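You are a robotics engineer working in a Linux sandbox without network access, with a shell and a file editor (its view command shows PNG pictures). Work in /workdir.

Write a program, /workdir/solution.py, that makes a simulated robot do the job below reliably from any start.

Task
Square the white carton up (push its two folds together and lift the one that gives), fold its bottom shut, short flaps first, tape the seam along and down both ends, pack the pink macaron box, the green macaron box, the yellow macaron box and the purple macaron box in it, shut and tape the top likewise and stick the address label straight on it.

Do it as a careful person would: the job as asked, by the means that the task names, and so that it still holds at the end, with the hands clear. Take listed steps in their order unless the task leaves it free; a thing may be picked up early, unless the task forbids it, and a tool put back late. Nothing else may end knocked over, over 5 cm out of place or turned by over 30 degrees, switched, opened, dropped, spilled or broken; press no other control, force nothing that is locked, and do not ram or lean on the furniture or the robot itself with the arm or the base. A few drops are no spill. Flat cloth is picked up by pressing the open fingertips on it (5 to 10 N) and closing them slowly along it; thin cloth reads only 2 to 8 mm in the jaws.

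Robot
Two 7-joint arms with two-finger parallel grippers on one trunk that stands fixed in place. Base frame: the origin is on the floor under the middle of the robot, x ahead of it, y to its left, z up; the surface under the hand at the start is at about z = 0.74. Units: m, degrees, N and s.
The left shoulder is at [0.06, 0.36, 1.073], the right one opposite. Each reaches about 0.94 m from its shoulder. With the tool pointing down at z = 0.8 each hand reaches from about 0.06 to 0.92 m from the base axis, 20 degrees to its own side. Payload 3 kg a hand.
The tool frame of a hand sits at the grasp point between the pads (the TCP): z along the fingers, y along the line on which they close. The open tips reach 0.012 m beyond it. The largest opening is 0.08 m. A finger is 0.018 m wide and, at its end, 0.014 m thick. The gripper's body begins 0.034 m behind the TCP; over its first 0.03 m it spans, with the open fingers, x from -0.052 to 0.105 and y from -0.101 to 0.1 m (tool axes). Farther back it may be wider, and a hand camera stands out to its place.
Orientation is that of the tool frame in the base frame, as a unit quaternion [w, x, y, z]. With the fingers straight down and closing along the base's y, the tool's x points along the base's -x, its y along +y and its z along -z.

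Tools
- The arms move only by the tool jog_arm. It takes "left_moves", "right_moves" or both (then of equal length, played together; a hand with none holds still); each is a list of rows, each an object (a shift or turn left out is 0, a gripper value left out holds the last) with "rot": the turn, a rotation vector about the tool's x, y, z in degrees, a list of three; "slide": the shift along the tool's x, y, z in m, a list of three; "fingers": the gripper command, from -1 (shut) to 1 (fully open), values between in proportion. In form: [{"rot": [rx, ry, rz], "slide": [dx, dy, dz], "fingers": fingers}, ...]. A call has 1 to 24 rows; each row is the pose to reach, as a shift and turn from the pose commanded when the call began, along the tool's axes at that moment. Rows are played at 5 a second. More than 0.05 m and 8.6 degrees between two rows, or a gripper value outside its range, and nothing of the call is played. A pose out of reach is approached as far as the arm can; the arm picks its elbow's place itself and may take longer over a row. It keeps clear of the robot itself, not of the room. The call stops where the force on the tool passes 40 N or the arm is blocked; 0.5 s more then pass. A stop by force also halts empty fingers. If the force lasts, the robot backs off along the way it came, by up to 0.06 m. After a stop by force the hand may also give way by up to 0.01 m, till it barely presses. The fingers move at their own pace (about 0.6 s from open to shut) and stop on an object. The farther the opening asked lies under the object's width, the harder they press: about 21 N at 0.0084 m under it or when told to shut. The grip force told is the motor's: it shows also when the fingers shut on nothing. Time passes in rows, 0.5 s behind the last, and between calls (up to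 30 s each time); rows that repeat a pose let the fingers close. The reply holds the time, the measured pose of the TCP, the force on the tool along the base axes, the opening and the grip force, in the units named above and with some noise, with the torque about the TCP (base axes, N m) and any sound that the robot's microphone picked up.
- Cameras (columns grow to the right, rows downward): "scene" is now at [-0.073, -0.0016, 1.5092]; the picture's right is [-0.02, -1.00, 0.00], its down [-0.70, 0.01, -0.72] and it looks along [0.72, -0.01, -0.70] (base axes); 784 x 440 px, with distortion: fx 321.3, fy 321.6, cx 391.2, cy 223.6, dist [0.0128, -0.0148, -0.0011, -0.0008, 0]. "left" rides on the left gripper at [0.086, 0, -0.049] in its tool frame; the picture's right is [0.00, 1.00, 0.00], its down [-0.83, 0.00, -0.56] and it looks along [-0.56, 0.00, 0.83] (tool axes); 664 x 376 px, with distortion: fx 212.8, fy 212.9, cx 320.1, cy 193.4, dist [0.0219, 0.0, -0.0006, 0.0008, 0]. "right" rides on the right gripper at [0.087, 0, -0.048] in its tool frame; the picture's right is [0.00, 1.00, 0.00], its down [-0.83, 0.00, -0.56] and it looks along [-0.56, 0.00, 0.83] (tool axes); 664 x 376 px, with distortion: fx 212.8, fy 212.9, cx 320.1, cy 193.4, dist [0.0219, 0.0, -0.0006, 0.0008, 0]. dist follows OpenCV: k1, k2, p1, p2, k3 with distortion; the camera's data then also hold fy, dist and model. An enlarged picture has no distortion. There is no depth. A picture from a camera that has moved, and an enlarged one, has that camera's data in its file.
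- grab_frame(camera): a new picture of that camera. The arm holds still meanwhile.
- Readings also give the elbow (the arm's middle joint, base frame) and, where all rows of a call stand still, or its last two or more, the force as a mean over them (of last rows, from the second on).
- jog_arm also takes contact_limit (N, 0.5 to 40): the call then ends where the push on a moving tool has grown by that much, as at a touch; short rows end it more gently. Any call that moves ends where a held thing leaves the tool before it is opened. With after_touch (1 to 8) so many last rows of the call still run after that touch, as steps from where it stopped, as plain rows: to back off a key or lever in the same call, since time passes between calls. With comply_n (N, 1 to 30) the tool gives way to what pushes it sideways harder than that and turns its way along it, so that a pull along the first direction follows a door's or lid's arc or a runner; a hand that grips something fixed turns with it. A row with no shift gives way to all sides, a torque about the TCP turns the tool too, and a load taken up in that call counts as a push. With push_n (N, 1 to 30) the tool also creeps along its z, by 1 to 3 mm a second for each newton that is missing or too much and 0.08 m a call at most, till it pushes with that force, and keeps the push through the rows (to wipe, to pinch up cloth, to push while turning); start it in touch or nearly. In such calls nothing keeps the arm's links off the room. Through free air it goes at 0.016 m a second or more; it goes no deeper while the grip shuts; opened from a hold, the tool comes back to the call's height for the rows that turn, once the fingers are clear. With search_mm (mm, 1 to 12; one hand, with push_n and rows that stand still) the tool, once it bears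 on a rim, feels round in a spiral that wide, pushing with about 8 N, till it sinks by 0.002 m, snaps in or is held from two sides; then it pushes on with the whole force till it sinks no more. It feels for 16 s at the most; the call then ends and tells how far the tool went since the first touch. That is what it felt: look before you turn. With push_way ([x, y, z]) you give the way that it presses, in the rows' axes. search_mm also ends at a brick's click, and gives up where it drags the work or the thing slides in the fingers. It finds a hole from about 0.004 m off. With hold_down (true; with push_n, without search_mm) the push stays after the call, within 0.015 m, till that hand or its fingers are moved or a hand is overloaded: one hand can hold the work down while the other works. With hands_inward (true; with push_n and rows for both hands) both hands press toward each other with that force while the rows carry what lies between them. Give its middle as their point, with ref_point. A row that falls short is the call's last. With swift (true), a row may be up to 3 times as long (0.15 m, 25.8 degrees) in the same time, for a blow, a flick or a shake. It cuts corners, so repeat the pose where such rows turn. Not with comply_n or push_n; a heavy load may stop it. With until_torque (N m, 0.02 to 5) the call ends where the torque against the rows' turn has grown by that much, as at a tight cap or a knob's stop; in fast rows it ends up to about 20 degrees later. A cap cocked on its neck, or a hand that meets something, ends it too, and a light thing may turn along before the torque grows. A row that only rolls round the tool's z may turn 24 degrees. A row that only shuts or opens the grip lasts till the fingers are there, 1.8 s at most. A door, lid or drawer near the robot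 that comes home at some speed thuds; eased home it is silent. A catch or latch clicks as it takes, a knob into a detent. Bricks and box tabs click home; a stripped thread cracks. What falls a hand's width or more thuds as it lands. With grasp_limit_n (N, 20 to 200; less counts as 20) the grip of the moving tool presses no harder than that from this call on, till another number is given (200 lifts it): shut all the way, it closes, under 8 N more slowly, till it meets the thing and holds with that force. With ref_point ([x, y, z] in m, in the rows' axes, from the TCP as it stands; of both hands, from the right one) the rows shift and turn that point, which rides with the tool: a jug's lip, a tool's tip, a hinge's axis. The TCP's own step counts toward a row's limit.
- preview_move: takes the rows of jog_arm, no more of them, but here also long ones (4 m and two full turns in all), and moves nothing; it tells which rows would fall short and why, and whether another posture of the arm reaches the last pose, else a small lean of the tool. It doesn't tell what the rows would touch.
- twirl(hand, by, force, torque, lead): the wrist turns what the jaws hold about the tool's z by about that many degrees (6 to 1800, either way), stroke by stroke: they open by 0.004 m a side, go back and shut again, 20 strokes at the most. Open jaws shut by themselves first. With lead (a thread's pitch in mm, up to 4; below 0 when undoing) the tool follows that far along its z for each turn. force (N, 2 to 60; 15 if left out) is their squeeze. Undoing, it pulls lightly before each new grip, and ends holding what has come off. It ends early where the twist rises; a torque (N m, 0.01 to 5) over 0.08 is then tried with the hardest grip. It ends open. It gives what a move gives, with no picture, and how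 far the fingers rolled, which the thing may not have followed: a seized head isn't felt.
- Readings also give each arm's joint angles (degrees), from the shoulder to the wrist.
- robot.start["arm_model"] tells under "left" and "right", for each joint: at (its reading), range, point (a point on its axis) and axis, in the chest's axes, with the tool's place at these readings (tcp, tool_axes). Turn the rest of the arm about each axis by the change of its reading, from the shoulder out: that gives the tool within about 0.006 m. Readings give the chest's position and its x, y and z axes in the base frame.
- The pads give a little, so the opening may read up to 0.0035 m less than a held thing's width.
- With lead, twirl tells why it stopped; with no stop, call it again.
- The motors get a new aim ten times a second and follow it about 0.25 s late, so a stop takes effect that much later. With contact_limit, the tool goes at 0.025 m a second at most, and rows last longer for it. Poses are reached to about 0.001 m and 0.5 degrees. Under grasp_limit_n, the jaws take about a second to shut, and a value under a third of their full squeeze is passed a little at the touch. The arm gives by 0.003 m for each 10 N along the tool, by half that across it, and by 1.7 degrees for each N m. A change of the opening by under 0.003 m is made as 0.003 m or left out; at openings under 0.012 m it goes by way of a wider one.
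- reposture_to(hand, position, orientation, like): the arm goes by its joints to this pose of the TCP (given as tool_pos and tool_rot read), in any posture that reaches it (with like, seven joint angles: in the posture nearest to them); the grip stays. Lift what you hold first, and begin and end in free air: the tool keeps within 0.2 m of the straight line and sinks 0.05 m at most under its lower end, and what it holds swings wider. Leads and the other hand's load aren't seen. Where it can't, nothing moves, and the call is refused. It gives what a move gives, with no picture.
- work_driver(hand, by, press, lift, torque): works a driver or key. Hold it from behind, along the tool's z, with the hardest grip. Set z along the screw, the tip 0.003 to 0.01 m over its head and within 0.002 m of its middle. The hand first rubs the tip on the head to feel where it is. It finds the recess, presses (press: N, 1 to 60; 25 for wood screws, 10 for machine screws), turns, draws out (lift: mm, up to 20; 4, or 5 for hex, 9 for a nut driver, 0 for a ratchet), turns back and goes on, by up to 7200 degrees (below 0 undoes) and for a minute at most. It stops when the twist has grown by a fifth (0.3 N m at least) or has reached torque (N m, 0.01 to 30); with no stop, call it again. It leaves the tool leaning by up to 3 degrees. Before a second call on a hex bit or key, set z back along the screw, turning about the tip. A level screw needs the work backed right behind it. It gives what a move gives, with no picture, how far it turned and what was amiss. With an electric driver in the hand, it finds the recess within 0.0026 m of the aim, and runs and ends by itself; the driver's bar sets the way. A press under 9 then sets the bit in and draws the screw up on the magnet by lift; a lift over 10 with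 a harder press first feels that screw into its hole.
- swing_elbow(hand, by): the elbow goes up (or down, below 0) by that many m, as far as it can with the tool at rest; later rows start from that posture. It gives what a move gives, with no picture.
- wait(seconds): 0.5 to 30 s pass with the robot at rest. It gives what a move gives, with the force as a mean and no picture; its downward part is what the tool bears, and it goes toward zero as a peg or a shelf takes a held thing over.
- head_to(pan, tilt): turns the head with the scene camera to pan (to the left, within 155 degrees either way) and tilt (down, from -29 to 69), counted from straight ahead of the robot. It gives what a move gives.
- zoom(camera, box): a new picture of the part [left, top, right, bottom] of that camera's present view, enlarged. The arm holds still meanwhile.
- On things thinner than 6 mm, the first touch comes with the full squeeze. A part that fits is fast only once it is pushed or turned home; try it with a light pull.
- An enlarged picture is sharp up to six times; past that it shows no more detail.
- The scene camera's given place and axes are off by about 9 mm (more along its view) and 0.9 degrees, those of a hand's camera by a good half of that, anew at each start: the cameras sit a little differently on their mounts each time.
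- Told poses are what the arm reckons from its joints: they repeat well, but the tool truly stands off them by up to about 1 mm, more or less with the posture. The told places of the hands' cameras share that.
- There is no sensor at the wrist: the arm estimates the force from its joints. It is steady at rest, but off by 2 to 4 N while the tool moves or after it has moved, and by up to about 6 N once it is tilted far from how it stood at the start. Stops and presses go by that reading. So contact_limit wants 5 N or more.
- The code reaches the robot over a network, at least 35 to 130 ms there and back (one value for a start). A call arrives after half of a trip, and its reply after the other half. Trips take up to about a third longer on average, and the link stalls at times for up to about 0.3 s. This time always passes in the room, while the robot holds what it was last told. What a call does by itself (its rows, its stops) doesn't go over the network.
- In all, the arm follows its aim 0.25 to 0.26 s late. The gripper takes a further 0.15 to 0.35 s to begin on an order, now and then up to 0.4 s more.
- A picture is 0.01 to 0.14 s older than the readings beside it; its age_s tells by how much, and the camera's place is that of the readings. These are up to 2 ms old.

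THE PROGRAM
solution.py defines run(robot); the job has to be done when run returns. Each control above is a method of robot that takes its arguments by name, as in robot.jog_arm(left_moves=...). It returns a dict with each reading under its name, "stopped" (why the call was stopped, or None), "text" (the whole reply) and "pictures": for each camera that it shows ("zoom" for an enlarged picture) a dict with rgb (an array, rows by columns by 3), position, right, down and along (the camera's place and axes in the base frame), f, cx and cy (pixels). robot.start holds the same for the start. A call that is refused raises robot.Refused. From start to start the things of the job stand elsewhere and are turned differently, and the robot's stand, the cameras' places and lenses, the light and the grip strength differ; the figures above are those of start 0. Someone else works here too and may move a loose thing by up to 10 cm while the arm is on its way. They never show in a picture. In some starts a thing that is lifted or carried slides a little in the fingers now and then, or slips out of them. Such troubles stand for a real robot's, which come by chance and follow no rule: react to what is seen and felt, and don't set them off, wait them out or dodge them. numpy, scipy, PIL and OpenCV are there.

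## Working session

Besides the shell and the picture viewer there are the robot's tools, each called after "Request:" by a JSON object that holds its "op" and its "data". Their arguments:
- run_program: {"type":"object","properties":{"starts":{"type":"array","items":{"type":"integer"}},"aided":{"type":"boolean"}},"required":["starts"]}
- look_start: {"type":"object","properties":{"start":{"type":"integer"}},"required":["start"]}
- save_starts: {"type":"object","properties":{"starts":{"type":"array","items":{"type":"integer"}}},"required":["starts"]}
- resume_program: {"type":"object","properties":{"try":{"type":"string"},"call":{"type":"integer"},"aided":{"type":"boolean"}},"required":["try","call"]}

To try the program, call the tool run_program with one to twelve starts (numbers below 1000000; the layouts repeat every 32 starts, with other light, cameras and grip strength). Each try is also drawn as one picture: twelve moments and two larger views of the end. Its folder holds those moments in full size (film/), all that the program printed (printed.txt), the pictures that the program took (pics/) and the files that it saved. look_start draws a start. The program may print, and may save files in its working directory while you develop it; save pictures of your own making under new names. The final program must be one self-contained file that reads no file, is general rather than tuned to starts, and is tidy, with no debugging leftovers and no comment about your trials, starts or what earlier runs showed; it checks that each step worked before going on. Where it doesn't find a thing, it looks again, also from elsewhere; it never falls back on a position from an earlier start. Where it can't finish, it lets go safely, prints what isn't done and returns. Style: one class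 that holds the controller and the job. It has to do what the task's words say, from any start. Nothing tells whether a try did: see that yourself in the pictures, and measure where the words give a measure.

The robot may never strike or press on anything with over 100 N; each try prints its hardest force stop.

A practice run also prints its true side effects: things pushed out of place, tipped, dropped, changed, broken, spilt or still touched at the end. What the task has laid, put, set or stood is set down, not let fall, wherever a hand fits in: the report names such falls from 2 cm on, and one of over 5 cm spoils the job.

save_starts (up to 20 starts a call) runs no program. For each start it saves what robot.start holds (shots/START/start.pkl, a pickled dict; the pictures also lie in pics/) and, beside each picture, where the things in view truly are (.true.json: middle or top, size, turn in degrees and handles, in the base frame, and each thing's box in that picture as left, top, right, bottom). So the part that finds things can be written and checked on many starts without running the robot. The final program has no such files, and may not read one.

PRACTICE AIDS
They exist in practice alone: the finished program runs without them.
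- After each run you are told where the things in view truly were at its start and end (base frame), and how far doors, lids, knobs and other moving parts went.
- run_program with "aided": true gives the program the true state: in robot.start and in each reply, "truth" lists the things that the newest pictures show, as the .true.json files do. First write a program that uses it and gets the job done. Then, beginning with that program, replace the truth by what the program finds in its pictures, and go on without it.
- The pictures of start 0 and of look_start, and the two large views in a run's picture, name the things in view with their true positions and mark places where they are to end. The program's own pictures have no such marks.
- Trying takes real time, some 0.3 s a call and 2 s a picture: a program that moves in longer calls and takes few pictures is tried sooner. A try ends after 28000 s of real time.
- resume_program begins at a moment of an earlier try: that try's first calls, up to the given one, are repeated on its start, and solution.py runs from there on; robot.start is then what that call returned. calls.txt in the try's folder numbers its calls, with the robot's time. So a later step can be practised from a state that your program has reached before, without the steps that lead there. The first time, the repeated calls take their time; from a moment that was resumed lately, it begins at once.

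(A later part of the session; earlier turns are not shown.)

```bash
cd /workdir/dev; sed -n 1,470p job.py
```

```text
    # ------------------------------------------------------------------ squaring the carton up

    @property
    def along(self):
        return heading(self.yaw)

    @property
    def across(self):
        return heading(self.yaw + 90)

    def on_carton(self, along=0.0, across=0.0, level=0.0):
        return self.centre + self.along * along + self.across * across + Z * level

    def feeder(self):
        """Outline points of the feeder, and of the label that stands out over it."""
        centre, yaw = self.things['label']
        return np.vstack([outline(centre + heading(yaw) * 0.026, yaw, (0.06, 0.06)),
                          outline(centre, yaw, (LABEL_LENGTH / 2, LABEL_WIDTH / 2))])

    def clutter(self, but='carton'):
        """Outline points of all that lies on the table, but for one thing."""
        rings = [self.feeder(), *self.snags]
        rings += [outline(*self.things[name], BOX[:2] / 2) for name in self.unpacked if name != but]
        if but != 'carton':
            lying = self.centre is None
            place, half = (self.things['flat'], FLAT_HALF) if lying else ((self.centre, self.yaw), STANDING_HALF)
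            rings += [outline(*place, half * scale) for scale in (1, 0.75, 0.5)]
        centre, yaw = self.things['gun']
        for middle, half in ((vec(0.036, 0.0075, 0), (0.05, 0.055)), (vec(-0.08, -0.0165, 0), (0.075, 0.012)),
                             (vec(0.11, -0.03, 0), (0.045, 0.033))):
            rings.append(outline(centre + turn(Z, yaw) @ middle, yaw, half))
        return np.vstack(rings)

    def plan_slide(self):
        """Poses (centre, yaw) that take the flat carton to a place with room for a hand at each fold."""
        start, start_yaw = self.things['flat']
        clutter, best = self.clutter(), None
        for y in np.arange(-0.06, 0.13, 0.01):
            for yaw in (-12, -6, 0, 6, 12):
                goal = vec(max(self.table_edge + 0.06, 0.46), y, 0)
                room = min(rectangle_gap(clutter, goal, yaw, (0.045, FLAT_HALF[1])), 0.045)
                for early_turn, early_shift in ((0.5, 0.5), (1, 0.5), (0, 0.5), (0.5, 0), (0.5, 1), (1, 1), (0, 0)):
                    middle = vec((start[0] + goal[0]) / 2, between(start[1], y, early_shift), 0)
                    middle_yaw = between(start_yaw, yaw, early_turn)
                    way = np.array([[*start, start_yaw], [*middle, middle_yaw], [*goal, yaw]])
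                    poses = [between(a, b, part) for a, b in zip(way, way[1:]) for part in (0.25, 0.5, 0.75, 1)]
                    gap = min(0.02, *(rectangle_gap(clutter, pose[:3], pose[3], FLAT_HALF) for pose in poses))
                    merit = gap + room - 0.05 * abs(y - 0.03) - 0.0003 * abs(yaw)
                    if best is None or merit > best[0] + 1e-6:
                        best = merit, [(pose[:3], pose[3]) for pose in poses]
        return best[1]

    def slide_flat_carton(self):
        """Draws the flat carton into the clear under the fingertips of both hands."""
        def fingertips(centre, yaw, lift):
            return [(centre + heading(yaw + 90) * SIDE[hand] * 0.108 + Z * (TABLE + level + lift),
                     leaning(heading(yaw + 90) * SIDE[hand], 0), 0.025) for hand, level in zip(HANDS, (0.020, 0.0225))]

        for attempt in range(4):
            way = self.plan_slide()
            centre, yaw = self.things['flat']
            if np.linalg.norm(way[-1][0] - centre) < 0.015 and abs(way[-1][1] - yaw) < 8:
                return
            self.move_both([fingertips(centre, yaw, 0.2), fingertips(centre, yaw, 0.08)])
            if self.has_moved('flat', HANDS, CAMERAS):
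                continue
            press = -0.0005 * attempt
            self.move_both([fingertips(centre, yaw, 0.015)], speed=0.1)
            self.move_both([fingertips(centre, yaw, press)], speed=0.04)
            self.move_both([fingertips(*pose, press) for pose in way], speed=0.08, spin=20)
            self.move_both([fingertips(*way[-1], 0.06)])
            self.park()
            self.things['flat'] = way[-1]
            self.find_thing('flat')
            if np.linalg.norm(way[-1][0] - self.things['flat'][0]) < 0.015:
                return
        self.require(False, 'the flat carton would not slide into the clear')

    @staticmethod
    def at_folds(left_fold, right_fold, leans=(0, 0), pitch=0):
        """Poses that lay the sides of the parted fingers against the carton's two folds."""
        diagonal = unit((left_fold - right_fold) * [1, 1, 0])
        poses = []
        for hand, fold, lean in zip(HANDS, (left_fold, right_fold), leans):
            axes = turn(diagonal, pitch) @ leaning(diagonal * SIDE[hand], lean)
            poses.append((fold - axes @ vec(-FINGER, 0, 0.007), axes, 0.025))
        return poses

    def holding_folds(self, middle, diagonal, corner, pitch):
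        """Poses that hold the carton by its folds with its walls opened to the given corner angle."""
        span = np.sqrt(LENGTH ** 2 + WIDTH ** 2 + 2 * LENGTH * WIDTH * cos(corner)) + 0.004
        steepest = np.degrees(np.arctan2(LENGTH * sin(corner), WIDTH + LENGTH * cos(corner)))
        lean = max(np.interp(corner, [60, 90], [12, 25]), 0.29 * pitch)
        half = diagonal * span / 2
        return self.at_folds(middle + half, middle - half, (max(lean, steepest - 42), lean), pitch)

    def open_and_stand(self):
        """Pushes the folds together, lifts the left one, bends the creases and stands the carton bottom up."""
        centre, yaw = self.things['flat']
        diagonal, half = heading(yaw + 90), FLAT_HALF[1]
        middle = centre - heading(yaw) * 0.022 + Z * (TABLE + 0.007)

        def beside(gap, lift=0.0):
            return self.at_folds(*(middle + diagonal * side * (half + gap) + Z * lift for side in (1, -1)))

        self.move_both([beside(0.012, 0.2), beside(0.012, 0.08)])
        if self.has_moved('flat', HANDS, CAMERAS):
            return False
        self.move_both([beside(0.012, 0.02)], speed=0.1)
        self.move_both([beside(0.012)], speed=0.05)
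        pivot = middle - diagonal * (half - 0.009) - Z * 0.002
        self.move_both([self.at_folds(middle + diagonal * (half - 0.009), pivot)], speed=0.02, may_stop=True)
        self.move_both([self.at_folds(pivot + (diagonal * cos(angle) + Z * sin(angle)) * (2 * half - 0.018), pivot)
                        for angle in (1, 2, 3, 4, 6, 8, 10, 13, 16)], speed=0.04, may_stop=True)
        raised = middle * [1, 1, 0] + Z * (TABLE + 0.22)
        self.move_both([self.holding_folds(raised, diagonal, corner, 0) for corner in (45, 60, 75, 90)], speed=0.08)
        place = vec(min(self.table_edge + 0.11, 0.575), centre[1], raised[2])
        self.move_both([self.holding_folds(between(raised, place, part), heading(yaw * (1 - part) + 90), 90, 90 * part)
                        for part in np.arange(1, 7) / 6], speed=0.08, spin=25)
        self.move_both([self.holding_folds(place, Y, corner, 90) for corner in (100, 110, 118, 124)],
                       speed=0.04, hold=4)
        standing = place * [1, 1, 0] + Z * (TABLE + 0.16)
        self.move_both([self.holding_folds(place, Y, 114, 90), self.holding_folds(place, Y, 105, 90),
                        self.holding_folds(standing, Y, 105, 90)], speed=0.05)
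        self.move_both([self.holding_folds(standing, Y, corner, 90) for corner in (90, 75, 55)], speed=0.05)
        self.move_both([self.holding_folds(standing + Z * 0.16, Y, 45, 90),
                        self.holding_folds(standing + Z * 0.24, Y, 20, 25)])
        self.centre, self.yaw = place * [1, 1, 0], 56
        return True

    def free_depth(self, rim):
        """How far back there is room at the height of the carton's rim, since what stands behind leans away."""
        return self.table_back + 0.5 * (rim - RIM_UPRIGHT)

    @property
    def work_yaw(self):
        """The seam runs askew, so that the right wrist can follow it from end to end; more so on a distant table."""
        return np.interp(self.table_edge, [0.5, 0.55], [-12, -22])

    def work_place(self, rim):
        """Where both arms reach all of the carton, with room behind it for the gun and beside it for the gun's hand."""
        x = max(self.table_edge + 0.085, np.clip(self.free_depth(rim) - 0.345, 0.485, 0.55))
        place = vec(x, np.interp(x, [0.5, 0.57, 0.59, 0.63], [0.04, 0, 0, -0.04]), 0)
        position, axes, _ = self.over_handle(0)
        room = rectangle_gap(position + HAND_CORNERS @ axes.T, place, self.work_yaw, (1, SIDE_HINGE))
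        return place + Y * max(0, 0.022 - room)

    def square_up(self):
        self.survey()
        for name in BOXES:
            self.make_handy(name, self.packing_place())
        for _ in range(3):
            self.slide_flat_carton()
            self.measure_depth()
            stood = self.open_and_stand()
            self.park()
            if stood and self.find_carton(0, 0):
                return
            self.centre = None
            self.find_thing('flat')
        self.require(False, 'the carton did not open and stand')

    # ------------------------------------------------------------------ flaps

    def at_flap(self, hand, kind, angle, inward, lean, reach=0.06, lift=0.0):
        """A pose with both fingertips on a flap, to push it inward or outward.

        The angle is 0 for an upright flap and 90 for a shut one. The right hand works the right long flap
        and the far short one; there its camera is turned away from what stands behind the carton.
        """
        outward = (self.across if kind == 'long' else -self.along) * SIDE[hand]
        hinge = self.centre + (outward * SIDE_HINGE + Z * self.rim if kind == 'long'
                               else outward * END_HINGE + Z * (self.rim - CARD))
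        side = 1 if inward else -1
        to_edge, normal = Z * cos(angle) - outward * sin(angle), side * (outward * cos(angle) + Z * sin(angle))
        axes = leaning(outward, lean)
        if side * (angle + lean) >= 0:
            position = hinge + to_edge * reach + normal * (0.002 + FINGER * abs(axes[:, 0] @ normal)) - axes[:, 2] * TIP
        else:
            position = hinge + to_edge * FLAP + normal * 0.002 - axes @ vec(-side * FINGER, 0, TIP - FLAP + reach)
        if kind == 'short' and hand == RIGHT:
            axes = axes @ turn(Z, 180)
        return position + Z * lift, axes, 0.07

    def at_flaps(self, *arguments, **options):
        return [self.at_flap(hand, *arguments, **options) for hand in HANDS]

    def circling(self, *bearings):
        """Waypoints over the flaps, from the short ones (bearing 0) round to the long ones (90)."""
        pairs = []
        for bearing in bearings:
            outward, middle = heading(self.yaw + 180 - bearing), self.on_carton(level=self.rim + 0.125)
            pairs.append([(middle + outward * 0.16, leaning(outward, 0), 0.07),
                          (middle - outward * 0.16, leaning(heading(self.yaw + 180 + bearing), 0), 0.07)])
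        return pairs

    def reach_inside(self, kind):
        self.move_both([self.at_flaps(kind, 10, False, 20, lift=0.06)])
        self.move_both([self.at_flaps(kind, 10, False, 20), self.at_flaps(kind, -20, False, 12)], speed=0.1)

    def spread(self, kind, angle, seconds=0):
        """Bends a pair of flaps outward from within, so that they stay out of the way."""
        def pushing(step, lift=0.0):
            return self.at_flaps(kind, step, False, 12 + step / 5, lift=lift)

        self.move_both([*map(pushing, np.linspace(-35, angle, 5))], speed=0.09, hold=seconds)
        self.move_both([*map(pushing, np.linspace(angle + 15, -35, 3)), pushing(-35, 0.07)], speed=0.14)

    def carry(self, place, *grip):
        """Slides the carton to a place between two hands that bear on its long flaps."""
        start, start_yaw, way = self.centre, self.yaw, []
        for part in np.arange(1, 7) / 6:
            self.centre, self.yaw = between(start, place, part), between(start_yaw, self.work_yaw, part)
            way.append(self.at_flaps('long', *grip))
        self.move_both(way, speed=0.08, spin=25)

    def carry_from_within(self, place):
        def above(hand, bearing):
            outward = heading(bearing) * SIDE[hand]
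            return self.hovering(hand, (middle + outward * 0.16, leaning(outward, 0), 0.07))

        middle, bearings = self.on_carton(level=self.rim + 0.135), np.linspace(90, self.yaw + 90, 4)[1:]
        self.move_both([[above(hand, bearing) for hand in HANDS] for bearing in bearings])
        self.reach_inside('long')
        self.carry(place, -20, False, 12)

    def crease_short_flaps(self, start):
        """Folds both short flaps as far past shut as the contents allow, since they spring back.

        The near hand leans away from the other arm.
        """
        def pushing(angle, lift=0.0):
            leans = np.clip(angle / 2 + 15, 5, 23), np.clip(angle / 4, -6, 23)
            reach = np.interp(angle, [60, 110], [0.055, 0.048])
            return [self.at_flap(hand, 'short', angle, True, lean, reach, lift) for hand, lean in zip(HANDS, leans)]

        self.move_both(self.circling(90, 60, 30) + [pushing(start, 0.07)])
        self.move_both([pushing(start)], speed=0.15)
        self.move_both([*map(pushing, np.linspace(start, 85, 11)[1:])], speed=0.08)
        fully = self.move_both([*map(pushing, (95, 105, 115, 125))], speed=0.08, contact_limit=14, may_stop=True)
        self.call('wait', seconds=8 if fully else 30)
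        self.move_both([self.at_flaps('short', 90, True, 23, 0.055, lift) for lift in (0, 0.1)], speed=0.14)
        self.move_both(self.circling(10, 35, 60, 90))

    def shut_long_flap(self, hand):
        def pushing(angle):
            reach = np.interp(angle, [0, 50, 90], [0.075, 0.048, 0.042])
            return self.at_flap(hand, 'long', angle, True, 10 + 0.28 * max(angle, 0), reach)

        self.move_one(hand, *map(pushing, (-30, -15, 0)), speed=0.1)
        self.move_one(hand, *map(pushing, np.arange(7.5, 91, 7.5)), speed=0.07)
        self.move_one(hand, self.shifted(hand, -Z * 0.0025))

    def shut_long_flaps(self):
        """The left hand keeps both short flaps down while the first long flap comes over them."""
        self.move_both([self.at_flaps('long', -70, True, 10, lift=0.08)])
        self.move_both([self.at_flaps('long', -70, True, 10)], speed=0.15)
        self.move_both([self.at_flaps('long', angle, True, 10) for angle in (-55, -45, -30, -15, 2)],
                       speed=0.1, hold=0.6)
        self.carry(self.work_place(self.rim), 2, True, 10)
        self.move_both([self.at_flaps('long', angle, True, 10) for angle in (-15, -30, -40)], speed=0.12)
        self.park()
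        self.require(self.find_carton(73, -13), 'the short flaps did not stay down')
        outside = {hand: [self.at_flap(hand, 'long', -40, True, 10, lift=lift) for lift in (0.07, 0)] for hand in HANDS}
        over, above, down = [(self.on_carton(0, 0.05, self.rim + level), leaning(self.across, 0), 0.08)
                             for level in (0.117, 0.057, 0.0045)]
        self.move([over, above], outside[RIGHT])
        self.move_one(LEFT, down, speed=0.05)
        self.shut_long_flap(RIGHT)
        self.move_one(LEFT, over, *outside[LEFT])
        self.shut_long_flap(LEFT)
        self.call('wait', seconds=6)
        self.move_both([self.at_flaps('long', 70, True, 30, 0.045), self.at_flaps('long', 45, True, 25, 0.05),
                        self.at_flaps('long', 45, True, 20, 0.05, lift=0.05)], speed=0.12)
        self.park()
        self.require(self.find_carton(89, 52), 'the long flaps do not lie over the short ones')

    def fold_bottom(self):
        self.carry_from_within(self.work_place(self.rim))
        self.spread('long', -80)
        self.crease_short_flaps(-20)
        self.shut_long_flaps()

    def fold_top(self):
        self.crease_short_flaps(-75)
        self.shut_long_flaps()

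    # ------------------------------------------------------------------ tape

    @staticmethod
    def gun_grasp():
        """Where the hand takes the gun, in the gun's own frame: on its handle by the roll, where it pries least."""
        return vec(-0.0345, HANDLE_MIDDLE[1], 0.004), leaning(-X, -14)

    def over_handle(self, lift):
        (centre, yaw), (point, tool) = self.things['gun'], self.gun_grasp()
        return centre + turn(Z, yaw) @ point + Z * (GUN_LEVEL + lift), turn(Z, yaw) @ tool, 0.06

    def gun_is_overturned(self):
        return 'gun' in self.fallen and self.fallen['gun'][1][2, 2] < 0

    def camera_bearing(self, degrees):
        """A bearing for the right hand's camera over the gun, within the one turn that the wrist allows."""
        middle = azimuth(self.gun_home[0] - self.shoulder(RIGHT)) - 135
        return middle + np.clip(wrap(degrees - middle), -150, 150)

    def over_tail(self, lift):
        centre, yaw = self.things['gun']
        position = centre + turn(Z, yaw) @ (GUN_TAIL * [1, -1, 1]) + Z * (TABLE + 0.023)
        return self.hovering(RIGHT, (position, leaning(-heading(yaw), 0), 0.042), lift)

    def turn_gun_over(self):
        """Takes an overturned gun lightly by its tail, so that it swivels in the grip, and turns it end over end."""
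        halfway = heading((self.camera_bearing(self.things['gun'][1] + 180) - 90) / 2)
        self.move_one(RIGHT, (self.over_tail(0.33)[0], leaning(halfway, 0)), self.over_tail(0.3), self.over_tail(0.11))
        if self.sight('gun', [RIGHT], 0.45) and self.gun_is_overturned():
            self.move_one(RIGHT, self.over_tail(0.11), self.over_tail(0), contact_limit=12, may_stop=True)
            if self.take_hold(RIGHT, 'gun', (GUN_TAIL, leaning(-X, 0)), 20):
                self.unless_dropped(self.swing_gun_over)

    def swing_gun_over(self):
        """Lifts the gun till it hangs, turns it round, stands it on its nose and lowers its tail on the other side."""
        def risen(angle, lift):
            toe = home + turn(Z, last) @ (GUN_TAIL + X * lever) + Z * TABLE
            tail = toe + turn(Z, last) @ turn(Y, angle) @ vec(-lever, 0, GUN_LEVEL - TABLE)
            return self.hovering(RIGHT, (tail, leaning(heading(last), -0.39 * angle), None), lift)

        def swung(part):
            return self.hovering(RIGHT, (between(hanging[0], standing[0], part),
                                         leaning(heading(between(first, last, part)), 0), None))

        home, lever = self.gun_home[0] * [1, 1, 0], GUN_TOE[0] - GUN_TAIL[0]
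        first, last = map(self.camera_bearing, (self.things['gun'][1] + 180, azimuth(self.gun_home[1][:, 0])))
        hanging, standing = self.hovering(RIGHT, self.shifted(RIGHT, 0), lever + 0.07), risen(90, 0.07)
        self.move_one(RIGHT, hanging, speed=0.08, gently=True)
        self.move_one(RIGHT, *map(swung, (0.3, 0.6, 0.9)), standing, speed=0.1, spin=30)
        self.move_one(RIGHT, risen(90, -0.015), contact_limit=6, may_stop=True)
        self.move_one(RIGHT, *(risen(angle, 0.002) for angle in range(75, -1, -15)), speed=0.07)
        self.release(0.042, 0.06)
        self.things['gun'] = home, wrap(last)
        halfway = leaning(heading((last - 90) / 2), 0)
        self.move_one(RIGHT, self.shifted(RIGHT, Z * 0.25), (self.park_pose(RIGHT)[0], halfway))

    def take_gun(self):
        for _ in range(6):
            if self.gun_is_overturned():
                self.turn_gun_over()
            else:
                self.move_one(RIGHT, self.over_handle(0.3), self.over_handle(0.11))
                if self.has_moved('gun', [RIGHT]) or self.gun_is_overturned():
                    continue
                self.move_one(RIGHT, self.over_handle(0.045))
                if (self.move_one(RIGHT, self.over_handle(0), speed=0.06, may_stop=True)
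                        and self.take_hold(RIGHT, 'gun', self.gun_grasp(), 200)):
                    return
            self.set_fingers(RIGHT, 0.06, hold=0.4)
            self.park(RIGHT)
            self.find_thing('gun')
        self.require(False, 'the tape gun could not be gripped')

    def lift_gun(self):
        """Tips the gun up on its toe before it leaves the table, since lying flat it would swing down in the grip."""
        def tipped(part, lift):
            axes = level @ turn(Y, 10 * min(part, 1)) @ turn(X, 28 * part)
            return self.holding(centre + (level - axes) @ GUN_TOE + Z * lift, axes)

        centre, level = self.held['home']
        self.held['home'] = self.gun_home = self.gun_home or (centre, level)
        self.move_one(RIGHT, *(tipped(part, 0.005 * part) for part in (0.25, 0.5, 0.75, 1)), speed=0.03, spin=15)
        self.move_one(RIGHT, self.hovering(RIGHT, tipped(1.6, 0), 0.17), speed=0.1, gently=True)

    def roller_at(self, along, height, tilt, across=0.0):
        """The right hand's pose with the gun's roller at a place over the seam; at tilt 0 its nose points down."""
        gun_axes = turn(self.across, tilt) @ np.column_stack([-Z, self.along, -self.across])
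        roller = self.on_carton(along, self.lane + across, self.rim + CARD / 2 + height)
        return self.holding(roller - gun_axes @ GUN_ROLLER, gun_axes)

    def hold_seam(self):
        """The left hand presses both long flaps shut, a finger on each, near the end where the tape will finish."""
        axes, top = turn(self.across, -20) @ leaning(-self.along, 0), self.rim + CARD / 2
        self.move_one(LEFT, (self.on_carton(-0.09, 0.1, top + 0.16), leaning(self.across - self.along, 0), 0.05),
                      (self.on_carton(-0.08, 0, top + 0.12), axes), (self.on_carton(-0.075, 0, top + 0.067), axes))
        self.move_one(LEFT, (self.on_carton(-0.075, 0, top + 0.011), axes), speed=0.05)

    def hold_beside_seam(self):
        axes, top = leaning(self.across, 40), self.rim + CARD / 2
        self.move_one(LEFT, self.shifted(LEFT, Z * 0.05),
                      (self.on_carton(-0.1, 0.15, top + 0.12), leaning(self.across - self.along, 0), 0.07),
                      (self.on_carton(0, 0.16, top + 0.09), axes), (self.on_carton(0, 0.06, top + 0.03), axes))
        self.move_one(LEFT, (self.on_carton(0, 0.06, top + 0.0095), axes), speed=0.03)

    def roll_tape(self, *way, speed=0.035):
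        """Runs the roller along (along, height, tilt) places; tells whether tape was heard to come off the roll."""
        self.sounds = []
        self.move_one(RIGHT, *(self.roller_at(*place) for place in way), speed=speed, spin=20)
        return self.heard('rip')

    def feel_for_carton(self, place, way, force):
        """Steps the roller on from a free place till it presses or begins to pry the grip; tells where, if it does."""
        place, outward, snug, felt = vec(*place), -(self.along * way[0] + Z * way[1]), self.opening(RIGHT), []
        self.roll_tape(place)
        for _ in range(20):
            place[:2] += 0.0015 * vec(*way)
            self.roll_tape(place, speed=0.02)
            felt.append(self.force(RIGHT) @ outward)
            if felt[-1] - np.median(felt[:3]) > force or self.opening(RIGHT) > snug + 0.0004:
                return place
        return None

    def tape_stretch(self, clear, run, way, force):
        """Brings the roller from a clear place on to the carton and rolls it on by a run; tells where it ended.

        Tape only takes close to the seam, so where none is heard the gun goes back and tries a little to each side.
        """
        clear, run, inward, lane = vec(*clear), vec(*run), vec(*way, 0), self.lane
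        for aside, harder in ((0, 0), (0, 0.002), (-0.008, 0.002), (0.008, 0.002), (-0.016, 0.003), (0.016, 0.003),
                              (0, 0.004), (-0.024, 0.004), (0.024, 0.004)):
            self.lane = lane + aside
            self.allow_for_slip()
            start = self.feel_for_carton(clear, way, force)
            if start is None:
                self.roll_tape(clear)
                clear, run = clear + 0.25 * run, 0.75 * run
                continue
            start += inward * harder
            if self.roll_tape(start, start + run, speed=0.025):
                return start + run
            self.roll_tape(clear + run)
        self.require(False, 'the tape does not take')

    def tape_wall(self, side, start, finish, tilt):
        clear = side * (END_HINGE + CARD / 2 + ROLLER_RADIUS + 0.01)
        return self.tape_stretch((clear, start, tilt), (0, finish - start, 0), (-side, 0), 5.5)

    def tape_top(self, place, goal):
        """Rolls on along the seam to (along, tilt) in stretches that each have to draw tape; tells where it ended."""
        count = int(np.ceil((place[0] - goal[0]) / 0.055))
        run = vec(goal[0] - place[0], 0.0003 * count, goal[1] - place[2]) / count
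        for _ in range(count):
            if self.roll_tape(place + run):
                place = place + run
                continue
            self.roll_tape(place + run + (0, 0.008, 0))
            back = vec(min(0.025, END_HINGE - 0.006 - place[0]), 0, 0)
            place = self.tape_stretch(place + back + (0, 0.009, 0), run - back, (0, -1), 8)
        return place

    def round_corner(self, side, angles, tilts):
        """Carries the roller round an end of the seam, clear of it; angle 0 is on the wall and 90 on top."""
        end, radius = END_HINGE + CARD / 2, ROLLER_RADIUS + 0.007
        self.roll_tape(*[(side * (end + radius * cos(angle)), radius * sin(angle) - 0.002 * cos(angle), tilt)
                         for angle, tilt in zip(np.linspace(*angles, 5), np.linspace(*tilts, 5))])

    def lay_strip(self):
        """Lays one strip up the far end, along the seam and down the near end, and cuts it there.

        The gun points as straight at the walls as there is room for: a side load on its nose pries the grip open.
        """
        end, near_tilt = END_HINGE + CARD / 2, -86
        far_tilt = min(np.interp(self.free_depth(self.rim) - self.centre[0], [0.3, 0.337], [45, 60]),
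                       np.interp(np.linalg.norm((self.centre - self.shoulder(RIGHT))[:2]), [0.615, 0.67], [60, 45]))
        self.move_one(RIGHT, self.roller_at(end + 0.027, 0.01, far_tilt), self.roller_at(end + 0.023, -TAIL, far_tilt),
                      speed=0.08, spin=30)
        self.tape_wall(1, -TAIL, -0.004, far_tilt)
        self.round_corner(1, (0, 90), (far_tilt, 5))
        place = self.tape_stretch((end - 0.006, ROLLER_RADIUS + 0.007, 3), (-0.04, 0, -4), (0, -1), 8)
        place = self.tape_top(place, (0.03, -5))
        self.hold_beside_seam()
        self.tape_top(place, (0.003 - end, -18))
```

```bash
cd /workdir/dev; sed -n 471,909p job.py
```

```text
        self.round_corner(-1, (90, 0), (-20, near_tilt))
        self.cut_tape(self.tape_wall(-1, -0.008, -TAIL, near_tilt)[0])
        self.move_one(RIGHT, self.roller_at(-end - 0.04, -TAIL, -40), self.roller_at(-end - 0.05, 0.04, -20), speed=0.1)

    def cut_tape(self, wall):
        """Rocks the gun forward, with its roller on the near wall, till the blade has gone through the tape."""
        for attempt in range(3):
            if attempt:
                touch = self.feel_for_carton((wall - 0.008, -TAIL, -52), (1, 0), 1.5 + attempt)
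                self.require(touch is not None, 'the roller does not meet the carton')
                wall = touch[0] + 0.002
            for tilt in (-55, -47, -43, -40, -37, -34):
                self.roll_tape((wall - 0.002, -TAIL, tilt))
                if self.heard('snap'):
                    return
        self.require(False, 'the tape was not cut')

    def use_gun(self, particular):
        """Takes the gun to the seam and back. A particular try lays no tape if the gun sits badly in the grip."""
        self.lift_gun()
        in_reach = np.interp(self.centre[0], [0.585, 0.635], [END_HINGE, 0.03])
        self.move_one(RIGHT, self.roller_at(in_reach, 0.07, 10, -0.15), speed=0.125, spin=38, gently=True)
        self.take_posture(RIGHT, self.aim[RIGHT], TAPING_JOINTS)
        self.move_one(RIGHT, self.roller_at(END_HINGE + 0.027, 0.05, 10), speed=0.125, gently=True)
        if self.allow_for_slip() or not particular:
            self.lay_strip()
        self.move_one(RIGHT, self.roller_at(0, 0.08, 0, -0.12))
        self.put_down(*self.gun_home, 0.25)

    def tidy_gun(self):
        """Sees to it that the gun lies where it was taken from."""
        for _ in range(4):
            self.find_thing('gun')
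            (centre, yaw), (home, level) = self.things['gun'], self.gun_home
            in_place = np.linalg.norm((centre - home)[:2]) < 0.022 and abs(wrap(yaw - azimuth(level[:, 0]))) < 13
            if in_place and not self.gun_is_overturned():
                return
            self.take_gun()
            self.unless_dropped(lambda: (self.lift_gun(), self.put_down(home, level, 0.12)))
            self.park(RIGHT)
        self.require(False, 'the tape gun is not back in its place')

    def tape_seam(self):
        """Tapes the seam shut. If the gun slips out on the way, it is taken up again and the strip begun anew."""
        self.gun_home = None
        for attempt in range(6):
            self.lane = 0.0
            self.hold_seam()
            self.take_gun()
            self.unless_dropped(self.use_gun, attempt < 3)
            self.park()
            shut = self.find_carton(90, 90)
            if shut and self.seam_is_taped():
                return self.tidy_gun()
            self.require(shut or self.find_carton(89, 52) or self.find_carton(90, 70), 'the flaps have come open')
            self.find_thing('gun')
        self.require(False, 'the tape does not hold the seam')

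    # ------------------------------------------------------------------ packing

    def turn_upright(self):
        """Squeezes the long walls between both hands and rolls the carton over on to its taped bottom."""
        def squeezing(level, roll, lean, gap=-0.004):
            poses = []
            for hand in HANDS:
                outward, camera = self.across * SIDE[hand], turn(self.across, roll) @ -Z
                axes = tool_axes(-outward * cos(lean) - camera * sin(lean), camera)
                reach = SIDE_HINGE + CARD / 2 + gap + FINGER * abs(sin(lean))
                poses.append((self.centre + Z * level + outward * reach - axes[:, 2] * TIP, axes, 0.08))
            return poses

        start, carried, finish = RIM_BOTTOM_UP - 0.0865, TABLE + 0.21, TABLE + 0.0875
        self.move_both([squeezing(TABLE + 0.33, 0, -60, 0.1), squeezing(TABLE + 0.26, 0, -38, 0.03),
                        squeezing(start, 0, -38, 0.015)])
        self.move_both([squeezing(start, 0, -38)], speed=0.04)
        rolling = [squeezing(carried, roll, lean) for roll, lean in ((0, -20), (45, -5), (90, 0), (135, 5), (180, 20))]
        self.move_both([*rolling, squeezing(finish + 0.015, 180, 25)], speed=0.1)
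        self.move_both([squeezing(finish - 0.001, 180, 25)], speed=0.03)
        self.rim = RIM_UPRIGHT
        self.move_both([squeezing(finish, 180, 25, 0.02), squeezing(TABLE + 0.26, 180, 25, 0.05),
                        squeezing(TABLE + 0.3, 90, 0, 0.1)])
        self.park()
        self.require(self.find_carton(0, 0), 'the carton does not stand on its bottom')

    def find_open_carton(self):
        self.require(self.find_carton(-56, -46), 'the carton does not stand with its top spread open')

    def shift_open_carton(self, place):
        """Slides the open carton between fingers that bear on the rims of its long walls from within."""
        def within(lift, angle=4):
            return self.at_flaps('long', angle, False, 10, 0.066, lift - FLAP)

        if np.linalg.norm(place - self.centre) > 0.025:
            self.move_both([within(0.13)])
            self.move_both([within(0), within(0, 0)], speed=0.08)
            self.carry(place, 0, False, 10, 0.066, -FLAP)
            self.move_both([within(0), within(0.13)], speed=0.12)
            self.park()
            self.find_open_carton()

    def spread_top(self):
        self.carry_from_within(self.packing_place())
        self.spread('long', -88, 3)
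        self.move_both(self.circling(90, 60, 30, 10))
        self.reach_inside('short')
        self.spread('short', -100, 4)
        self.move_both(self.circling(10, 35, 60, 90))
        self.park()
        self.find_open_carton()

    @staticmethod
    def box_grasp(depth):
        """Where the hand takes a box, in the box's own frame: near its top, leaning so that the camera rides high."""
        return vec(-0.008, 0, BOX[2] / 2 - depth), leaning(X, -14)

    def shoulder(self, hand):
        return vec(*self.readings['chest position']) + vec(0.06, 0.36 * SIDE[hand], 0)

    def overreach(self, hand, pose):
        """By how much a pose lies beyond what the arm reaches in comfort."""
        return np.linalg.norm(pose[0] - pose[1][:, 2] * 0.21 - self.shoulder(hand)) - 0.79

    def overhang(self, pose):
        """By how much a hand would stand out over the end of the table, towards the wall."""
        return self.table_side - (pose[0] + HAND_CORNERS @ pose[1].T)[:, 1].min()

    def hovering(self, hand, pose, lift=0.0):
        """A pose above another, kept off the wall and drawn in towards the shoulder as far as the arm needs."""
        position, axes, opening = pose
        position = position + Z * lift + Y * max(0, self.overhang(pose))
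        back = unit((self.shoulder(hand) - position) * [1, 1, 0])
        return position + back * max(0, self.overreach(hand, (position, axes)) + 0.01), axes, opening

    def hindrance(self, hand, pose, clutter):
        """By how much a grip lies out of reach or too near the wall, or leaves the fingers short of room."""
        room = rectangle_gap(clutter, pose[0], azimuth(pose[1][:, 1]), (pose[2] / 2 + 0.018, 0.012))
        among_things = pose[0][2] < TABLE + BOX[2] + TIP
        return max(0, self.overreach(hand, pose), self.overhang(pose), (0.004 - room) * among_things)

    def box_grip(self, name, centre, yaw, depth=0.002, rolls=(0, -7, 7), like=None):
        """The hand and pose that suit a box at a place on the table best, and what hinders them.

        A roll adds reach, or lifts the hand over the feeder.
        With like, the grip is to be the same hand's, turned the same way.
        """
        hand = like[0] if like else LEFT if centre[1] > 0.04 else RIGHT
        (point, tool), outward = self.box_grasp(depth), azimuth(centre - self.shoulder(hand)) * SIDE[hand]
        by_feeder = rectangle_gap(self.feeder(), centre, yaw, (0.06, 0.1)) < 0.01
        clutter, grips = self.clutter(but=name), []
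        height, tilt = self.fallen.get(name, (0, np.eye(3)))
        for bearing, roll in product(wrap(yaw * SIDE[hand] - 90, 180) + vec(90, -90, 270), rolls):
            box_axes = tilt @ turn(Z, bearing * SIDE[hand]) @ turn(X, roll)
            too_low = by_feeder and roll * ((self.feeder().mean(axis=0) - centre) @ box_axes[:, 1]) <= 0
            unsuited = box_axes[:, 0] @ like[1][1][:, 0] < 0 if like else not -5 < bearing - outward < 215
            for opening in (0.066, 0.059) if abs(roll) < 10 else (0.08,):
                pose = centre + Z * (TABLE + BOX[2] / 2 + height) + box_axes @ point, box_axes @ tool, opening
                hindrance = self.hindrance(hand, pose, clutter) + unsuited
                cost = 1000 * hindrance + 10 * too_low + 0.2 * abs(roll) + 0.01 * abs(bearing - 110) - opening
                grips.append((cost, pose, hindrance))
        return hand, *min(grips, key=lambda grip: grip[0])[1:]

    def room_to_grip(self, centre, yaw, place, breadth=0.09):
        """The gap between a hand on a box and the spread flaps of a carton at the given place."""
        body = outline(centre, yaw, (breadth, 0.1))
        return min(rectangle_gap(body, place, self.work_yaw, half) for half in ((0.115, 0.15), (0.19, 0.08)))

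    def packing_place(self, leftward=0.0):
        """Where the open carton stands clear of everything and leaves the most room to pick the boxes up."""
        def merit(place):
            rooms = [min(0.03, self.room_to_grip(*self.things[name], place)) for name in self.unpacked]
            footing = rectangle_gap(self.clutter(), place, self.work_yaw, STANDING_HALF)
            return sum(rooms) + 4 * min(footing, 0.025) - 0.05 * np.linalg.norm(place - middle)

        middle = self.work_place(RIM_UPRIGHT)
        return max((vec(middle[0], y, 0) for y in np.arange(middle[1] + leftward, -0.101, -0.01)), key=merit)

    def take_box(self, name, depth=0.002, rolls=(0, -7, 7)):
        """Grips a box and lifts it off the table; tells whether that worked."""
        hand, pose, _ = self.box_grip(name, *self.things[name], depth, rolls)
        sideways = (self.park_pose(hand)[1] + pose[1])[:, 0] + Y * SIDE[hand] * 0.3
        self.move_one(hand, self.hovering(hand, (pose[0], tool_axes(pose[1][:, 2], sideways), pose[2]), 0.27),
                      self.hovering(hand, pose, 0.2), self.hovering(hand, pose, 0.1))
        if not self.has_moved(name, [hand]):
            pose = self.box_grip(name, *self.things[name], depth, rolls, like=(hand, pose))[1]
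            self.move_one(hand, (pose[0] + Z * 0.05, *pose[1:]), may_stop=True)
            self.move_one(hand, pose, contact_limit=10, may_stop=True)
            if self.aim[hand][0][2] > pose[0][2] + 0.006:
                self.snags = [pose[0] + pose[1][:, 1] * side * (pose[2] / 2 + 0.012) for side in (-1, 1)]
            elif self.take_hold(hand, name, self.box_grasp(depth), 25):
                self.snags = []
                self.move_one(hand, self.shifted(hand, Z * 0.03), speed=0.1, may_stop=True)
                if self.still_holds():
                    return True
            self.set_fingers(hand, pose[2])
        self.park(hand)
        return False

    def carry_box(self, name, deliver, *grip):
        """Takes a box and delivers it; tells whether it was gripped and stayed in the fingers."""
        if not self.take_box(name, *grip):
            return False
        hand = self.held['hand']
        self.fallen.pop(name, None)
        delivered = self.unless_dropped(deliver, hand)
        self.park(hand)
        return delivered

    def is_handy(self, name, centre, yaw, place):
        return self.box_grip(name, centre, yaw)[2] < 0.003 and self.room_to_grip(centre, yaw, place) > 0

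    def plan_draw(self, name, hand):
        """The short, free slide that lets a box be gripped: off the wall, a neighbour or the flaps, or into reach."""
        (centre, yaw), clutter = self.things[name], self.clutter(but=name)
        outward = azimuth(centre - self.shoulder(hand))

        def drawback(shift):
            gap = min(rectangle_gap(clutter, centre + shift * part, yaw, BOX[:2] / 2) for part in (0.25, 0.5, 0.75, 1))
            hindrance = self.box_grip(name, centre + shift - unit(shift) * 0.012, yaw, rolls=[0])[2]
            if self.centre is not None:
                hindrance += max(0, 0.015 - self.room_to_grip(centre + shift, yaw, self.centre))
                hindrance += max(0, -self.room_to_grip(centre, azimuth(shift), self.centre, 0.02))
            return hindrance + max(0, -gap, self.table_edge + 0.07 - (centre + shift)[0]) + 0.05 * np.linalg.norm(shift)

        return min((heading(outward + bearing * SIDE[hand]) * distance
                    for bearing, distance in product(range(0, 271, 15), (0.025, 0.04, 0.06, 0.09, 0.12))), key=drawback)

    def draw_box(self, name, hand):
        """Slides a box under the fingertips, which come in from the free side."""
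        shift = self.plan_draw(name, hand)
        forward, height = unit(shift), self.fallen.get(name, [0])[0]

        def fingertips(lift, drawn=0):
            axes, top = leaning(forward, 20), self.things[name][0] + Z * (TABLE + BOX[2] + height + FINGER * sin(20))
            return self.hovering(hand, (top + shift * drawn - forward * 0.008 - axes[:, 2] * TIP, axes, 0.012), lift)

        bearings = np.linspace(90, wrap(azimuth(forward) * SIDE[hand] - 135) + 135, 4)[1:3]
        turning = [(self.park_pose(hand)[0], leaning(heading(bearing * SIDE[hand]), 0)) for bearing in bearings]
        self.move_one(hand, *turning, fingertips(0.2, 1), fingertips(0.06, 1))
        self.move_one(hand, fingertips(0.012, 1), fingertips(0.012), speed=0.1)
        self.move_one(hand, fingertips(-0.002), speed=0.03)
        self.move_one(hand, fingertips(-0.002, 1), speed=0.04)
        self.move_one(hand, fingertips(0.05, 1), fingertips(0.2, 1), *turning[::-1])
        self.park(hand)

    def bring_box_near(self, name, place):
        """Moves a box that lies too far off, or in the way of the flaps, to a free spot."""
        centre, yaw = self.things[name]
        side = SIDE[self.box_grip(name, centre, yaw)[0]]
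        clutter = self.clutter(but=name)
        spots = [vec(x, y * side, 0)
                 for x in np.arange(self.table_edge + 0.09, 0.8, 0.02) for y in np.arange(0.24, 0.5, 0.02)]
        spots = [spot for spot in spots
                 if self.is_handy(name, spot - Y * 0.01, yaw, place) and self.room_to_grip(spot, yaw, place) > 0.02]
        self.require(spots, f'there is no free spot for the {name} box')
        spot = max(spots, key=lambda spot: min(0.045, rectangle_gap(clutter, spot, yaw, BOX[:2] / 2))
                   - 0.02 * np.linalg.norm(spot - centre))

        def deliver(hand):
            self.move_one(hand, self.hovering(hand, self.shifted(hand, 0), 0.07), speed=0.12)
            self.put_down(spot + Z * (TABLE + BOX[2] / 2), self.held['home'][1], 0.1)

        if self.carry_box(name, deliver, *REACHING_GRIP):
            self.things[name] = spot, yaw

    def make_handy(self, name, place):
        """Sees to it that a box lies where a hand can take it to a carton at the given place."""
        for _ in range(6):
            if self.is_handy(name, *self.things[name], place):
                return
            hand, pose, hindrance = self.box_grip(name, *self.things[name], *REACHING_GRIP)
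            clear_of_flaps = self.centre is None or self.room_to_grip(*self.things[name], self.centre) > 0
            only_in_the_way = self.room_to_grip(*self.things[name], place) <= 0
            only_far = self.overreach(hand, self.box_grip(name, *self.things[name])[1]) > 0.003
            if hindrance < 0.003 and clear_of_flaps and (only_in_the_way or only_far):
                self.bring_box_near(name, place)
            else:
                self.draw_box(name, hand)
            if self.centre is not None:
                self.find_open_carton()
            self.find_thing(name)
        self.require(False, f'the {name} box lies where it cannot be gripped')

    def lower_into_carton(self, hand, slot, roll):
        """Sets the held box across the carton, and nudges its neighbour up on the way.

        The hand rolls so that its body dips inside and clears the end wall.
        """
        def inside(lift, short=0.0):
            outward = self.along * np.sign(slot)
            rolled = turn(np.cross(outward, Z), roll)
            low_edge = self.on_carton(slot, 0, TABLE + 2 * CARD + 0.004 + lift) - outward * (BOX[1] / 2 + short)
            middle = low_edge + rolled @ (outward * BOX[1] + Z * BOX[2]) / 2
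            return self.holding(middle, rolled @ turn(Z, self.yaw + 90 * SIDE[hand]))

        self.move_one(hand, self.hovering(hand, self.shifted(hand, 0), inside(0.21)[0][2] - self.aim[hand][0][2]))
        for attempt, short in enumerate((0.014, 0.024, 0.006)):
            if attempt:
                self.move_one(hand, inside(0.21, short), (self.park_pose(hand)[0], self.aim[hand][1]))
                self.find_open_carton()
            self.move_one(hand, inside(0.21, short))
            self.allow_for_slip()
            self.move_one(hand, inside(0.15, short), speed=0.12)
            self.move_one(hand, inside(0.02, short), inside(0.02), inside(0), contact_limit=8, may_stop=True)
            self.require(self.still_holds(), 'a box slipped out of the fingers')
            if self.aim[hand][0][2] < inside(0.014)[0][2]:
                break
        self.require(self.aim[hand][0][2] < inside(0.055)[0][2], 'a box does not go into the carton')
        self.release(BOX[1] + 0.009, 0.025)

    def free_from_flaps(self, name):
        """Takes the carton aside for as long as it takes to move a box that has come to lie by its flaps."""
        place = self.centre
        self.shift_open_carton(self.packing_place(leftward=0.12))
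        self.find_thing(name)
        self.make_handy(name, place)
        self.shift_open_carton(place)

    def pack_box(self, name, slot, roll):
        for _ in range(6):
            if self.room_to_grip(*self.things[name], self.centre) <= 0:
                self.free_from_flaps(name)
            self.make_handy(name, self.centre)
            self.carry_box(name, lambda hand: self.lower_into_carton(hand, slot, roll))
            self.find_open_carton()
            if self.box_is_inside(name):
                return self.unpacked.remove(name)
            self.find_thing(name)
        self.require(False, f'the {name} box is not in the carton')

    def pack(self):
        self.spread_top()
        for name, (slot, roll) in zip(BOXES, ((0.088, 25), (-0.088, 25), (0.04, 19), (-0.04, 16))):
            self.pack_box(name, slot, roll)

    # ------------------------------------------------------------------ label

    @staticmethod
    def pinching(hinge, forward, slope, opening=None):
        """The left hand's pose with a corner of the pads on the label's near third, which slopes up from its hinge."""
        to_hinge, left = forward * cos(slope) - Z * sin(slope), np.cross(Z, forward)
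        axes = tool_axes(to_hinge * cos(50) - left * sin(50), -left * cos(50) - to_hinge * sin(50))
        return hinge - to_hinge * 0.037, axes, opening

    def take_label(self):
        """Pinches the end of the label that stands out over the feeder and peels it off."""
        for _ in range(4):
            centre, yaw = self.things['label']
            forward = heading(yaw)
            hinge = centre - forward * LABEL_LENGTH / 6 + Z * (LABEL_LEVEL - 0.001)
            self.move_one(LEFT, (hinge - forward * 0.1 + Z * 0.25, leaning(-forward, 0), 0.05),
                          self.pinching(hinge - forward * 0.06 + Z * 0.15, forward, 45))
            if self.has_moved('label', [LEFT], ['scene', RIGHT]):
                continue
            self.move_one(LEFT, self.pinching(hinge - forward * 0.04, forward, 32), speed=0.12)
            self.move_one(LEFT, self.pinching(hinge, forward, 32), speed=0.05)
            self.set_fingers(LEFT, 0, hold=0.6, grasp_limit_n=200)
            self.move_one(LEFT, self.pinching(hinge - forward * 0.07 + Z * 0.1, forward, 40), speed=0.04)
            self.move_one(LEFT, self.shifted(LEFT, Z * 0.06))
            if not self.sight('label', ['scene', RIGHT], 0.6):
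                return
            self.set_fingers(LEFT, 0.05)
        self.require(False, 'the label did not come off the feeder')

    def pressing(self, along, across, lift):
        """The right hand's pose with its shut fingertips on the carton's top."""
        axes = leaning(-self.across, 35)
        tips = self.on_carton(along, across, self.rim + CARD / 2 + FINGER * sin(35) + lift)
        return tips - axes[:, 2] * TIP, axes, 0.0

    def stick_label(self):
        """Lays the label far end first on the left half of the top, and presses it down from there."""
        third, top, lane = LABEL_LENGTH / 3, self.rim + CARD / 2, LABEL_WIDTH / 2 - 0.003
        self.take_label()
        shown = self.on_carton(0, 0.12, top + 0.13)
        self.move_one(LEFT, self.pinching(shown - self.along * 0.015 + Z * 0.005, self.along, 15))
        views = self.views_of(shown, (0.1, 0.1), ['scene', RIGHT], shown[2] + 0.03)
        twist = self.find_stripe(views, shown - Z * 0.004, 30)
        self.require(twist is not None, 'the label is not in the fingers')
        far_end, forward = self.on_carton(LABEL_LENGTH / 2, lane, top), heading(self.yaw - twist)

        def laying(rise, slope, lift=0.0):
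            hinge = far_end + 2 * third * (Z * sin(rise) - self.along * cos(rise)) + Z * lift
            return self.pinching(hinge, forward, slope)

        self.move_one(LEFT, laying(50, 40, 0.03))
        self.move_one(LEFT, laying(50, 40, -0.001), speed=0.04)
        self.move_one(LEFT, laying(35, 45), laying(20, 55), laying(10, 62), laying(3, 66), speed=0.04, spin=15)
        self.move_one(RIGHT, self.pressing(third, -0.08, 0.1), self.pressing(third, lane - 0.015, 0.015))
        self.move_one(RIGHT, self.pressing(third, lane - 0.015, -0.003), speed=0.03)
        self.set_fingers(LEFT, 0.02, hold=0.4)
        self.move_one(LEFT, self.shifted(LEFT, Z * 0.015 - self.along * 0.045), speed=0.025)
        self.move_one(LEFT, self.shifted(LEFT, Z * 0.1 + self.across * 0.1))
        self.park(LEFT)
        for along in (0, -third):
            self.move_one(RIGHT, self.shifted(RIGHT, Z * 0.025), self.pressing(along, lane, 0.022), speed=0.1)
            self.move_one(RIGHT, self.pressing(along, lane, -0.003), speed=0.04, hold=0.4)
        self.move_one(RIGHT, self.shifted(RIGHT, Z * 0.03), speed=0.05)
        self.park()
        self.require(self.find_carton(90, 90), 'the parcel is not to be seen')
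        twist = self.find_stripe(self.carton_views, self.on_carton(0, lane, top), 0)
        self.require(twist is not None and abs(twist) < 8, 'the label does not lie straight on the carton')

    # ------------------------------------------------------------------ the whole job

    def let_go(self):
        """Leaves off safely: what is held goes back to its place and the hands go clear."""
        try:
            if self.still_holds():
                hand = self.held['hand']
                home = self.held['home']
                self.move_one(hand, self.shifted(hand, Z * 0.12 - X * 0.02), speed=0.05, may_stop=True)
                aside = self.park_pose(hand)[0] + X * 0.05 + Z * 0.04, self.aim[hand][1]
                self.move_one(hand, aside, speed=0.1, may_stop=True)
                if self.still_holds():
                    self.unless_dropped(self.put_down, *home, 0.25)
            self.park()
        except Exception as trouble:
            print('The hands could not go clear:', trouble)

    def steps(self):
        return [('square the carton up', self.square_up), ('fold its bottom shut', self.fold_bottom),
                ('tape the bottom', self.tape_seam), ('turn the carton upright', self.turn_upright),
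                ('pack the boxes', self.pack), ('fold the top shut', self.fold_top),
                ('tape the top', self.tape_seam), ('stick the label on', self.stick_label)]

    def run(self):
        steps = self.steps()
        for index, (_, step) in enumerate(steps):
            try:
                step()
            except Exception as trouble:
                self.let_go()
                print(f'Stopped because {trouble}. Not done:', '; '.join(name for name, _ in steps[index:]))
                return
        print('The carton is packed, taped and labelled.')


def run(robot):
    Packer(robot).run()
```

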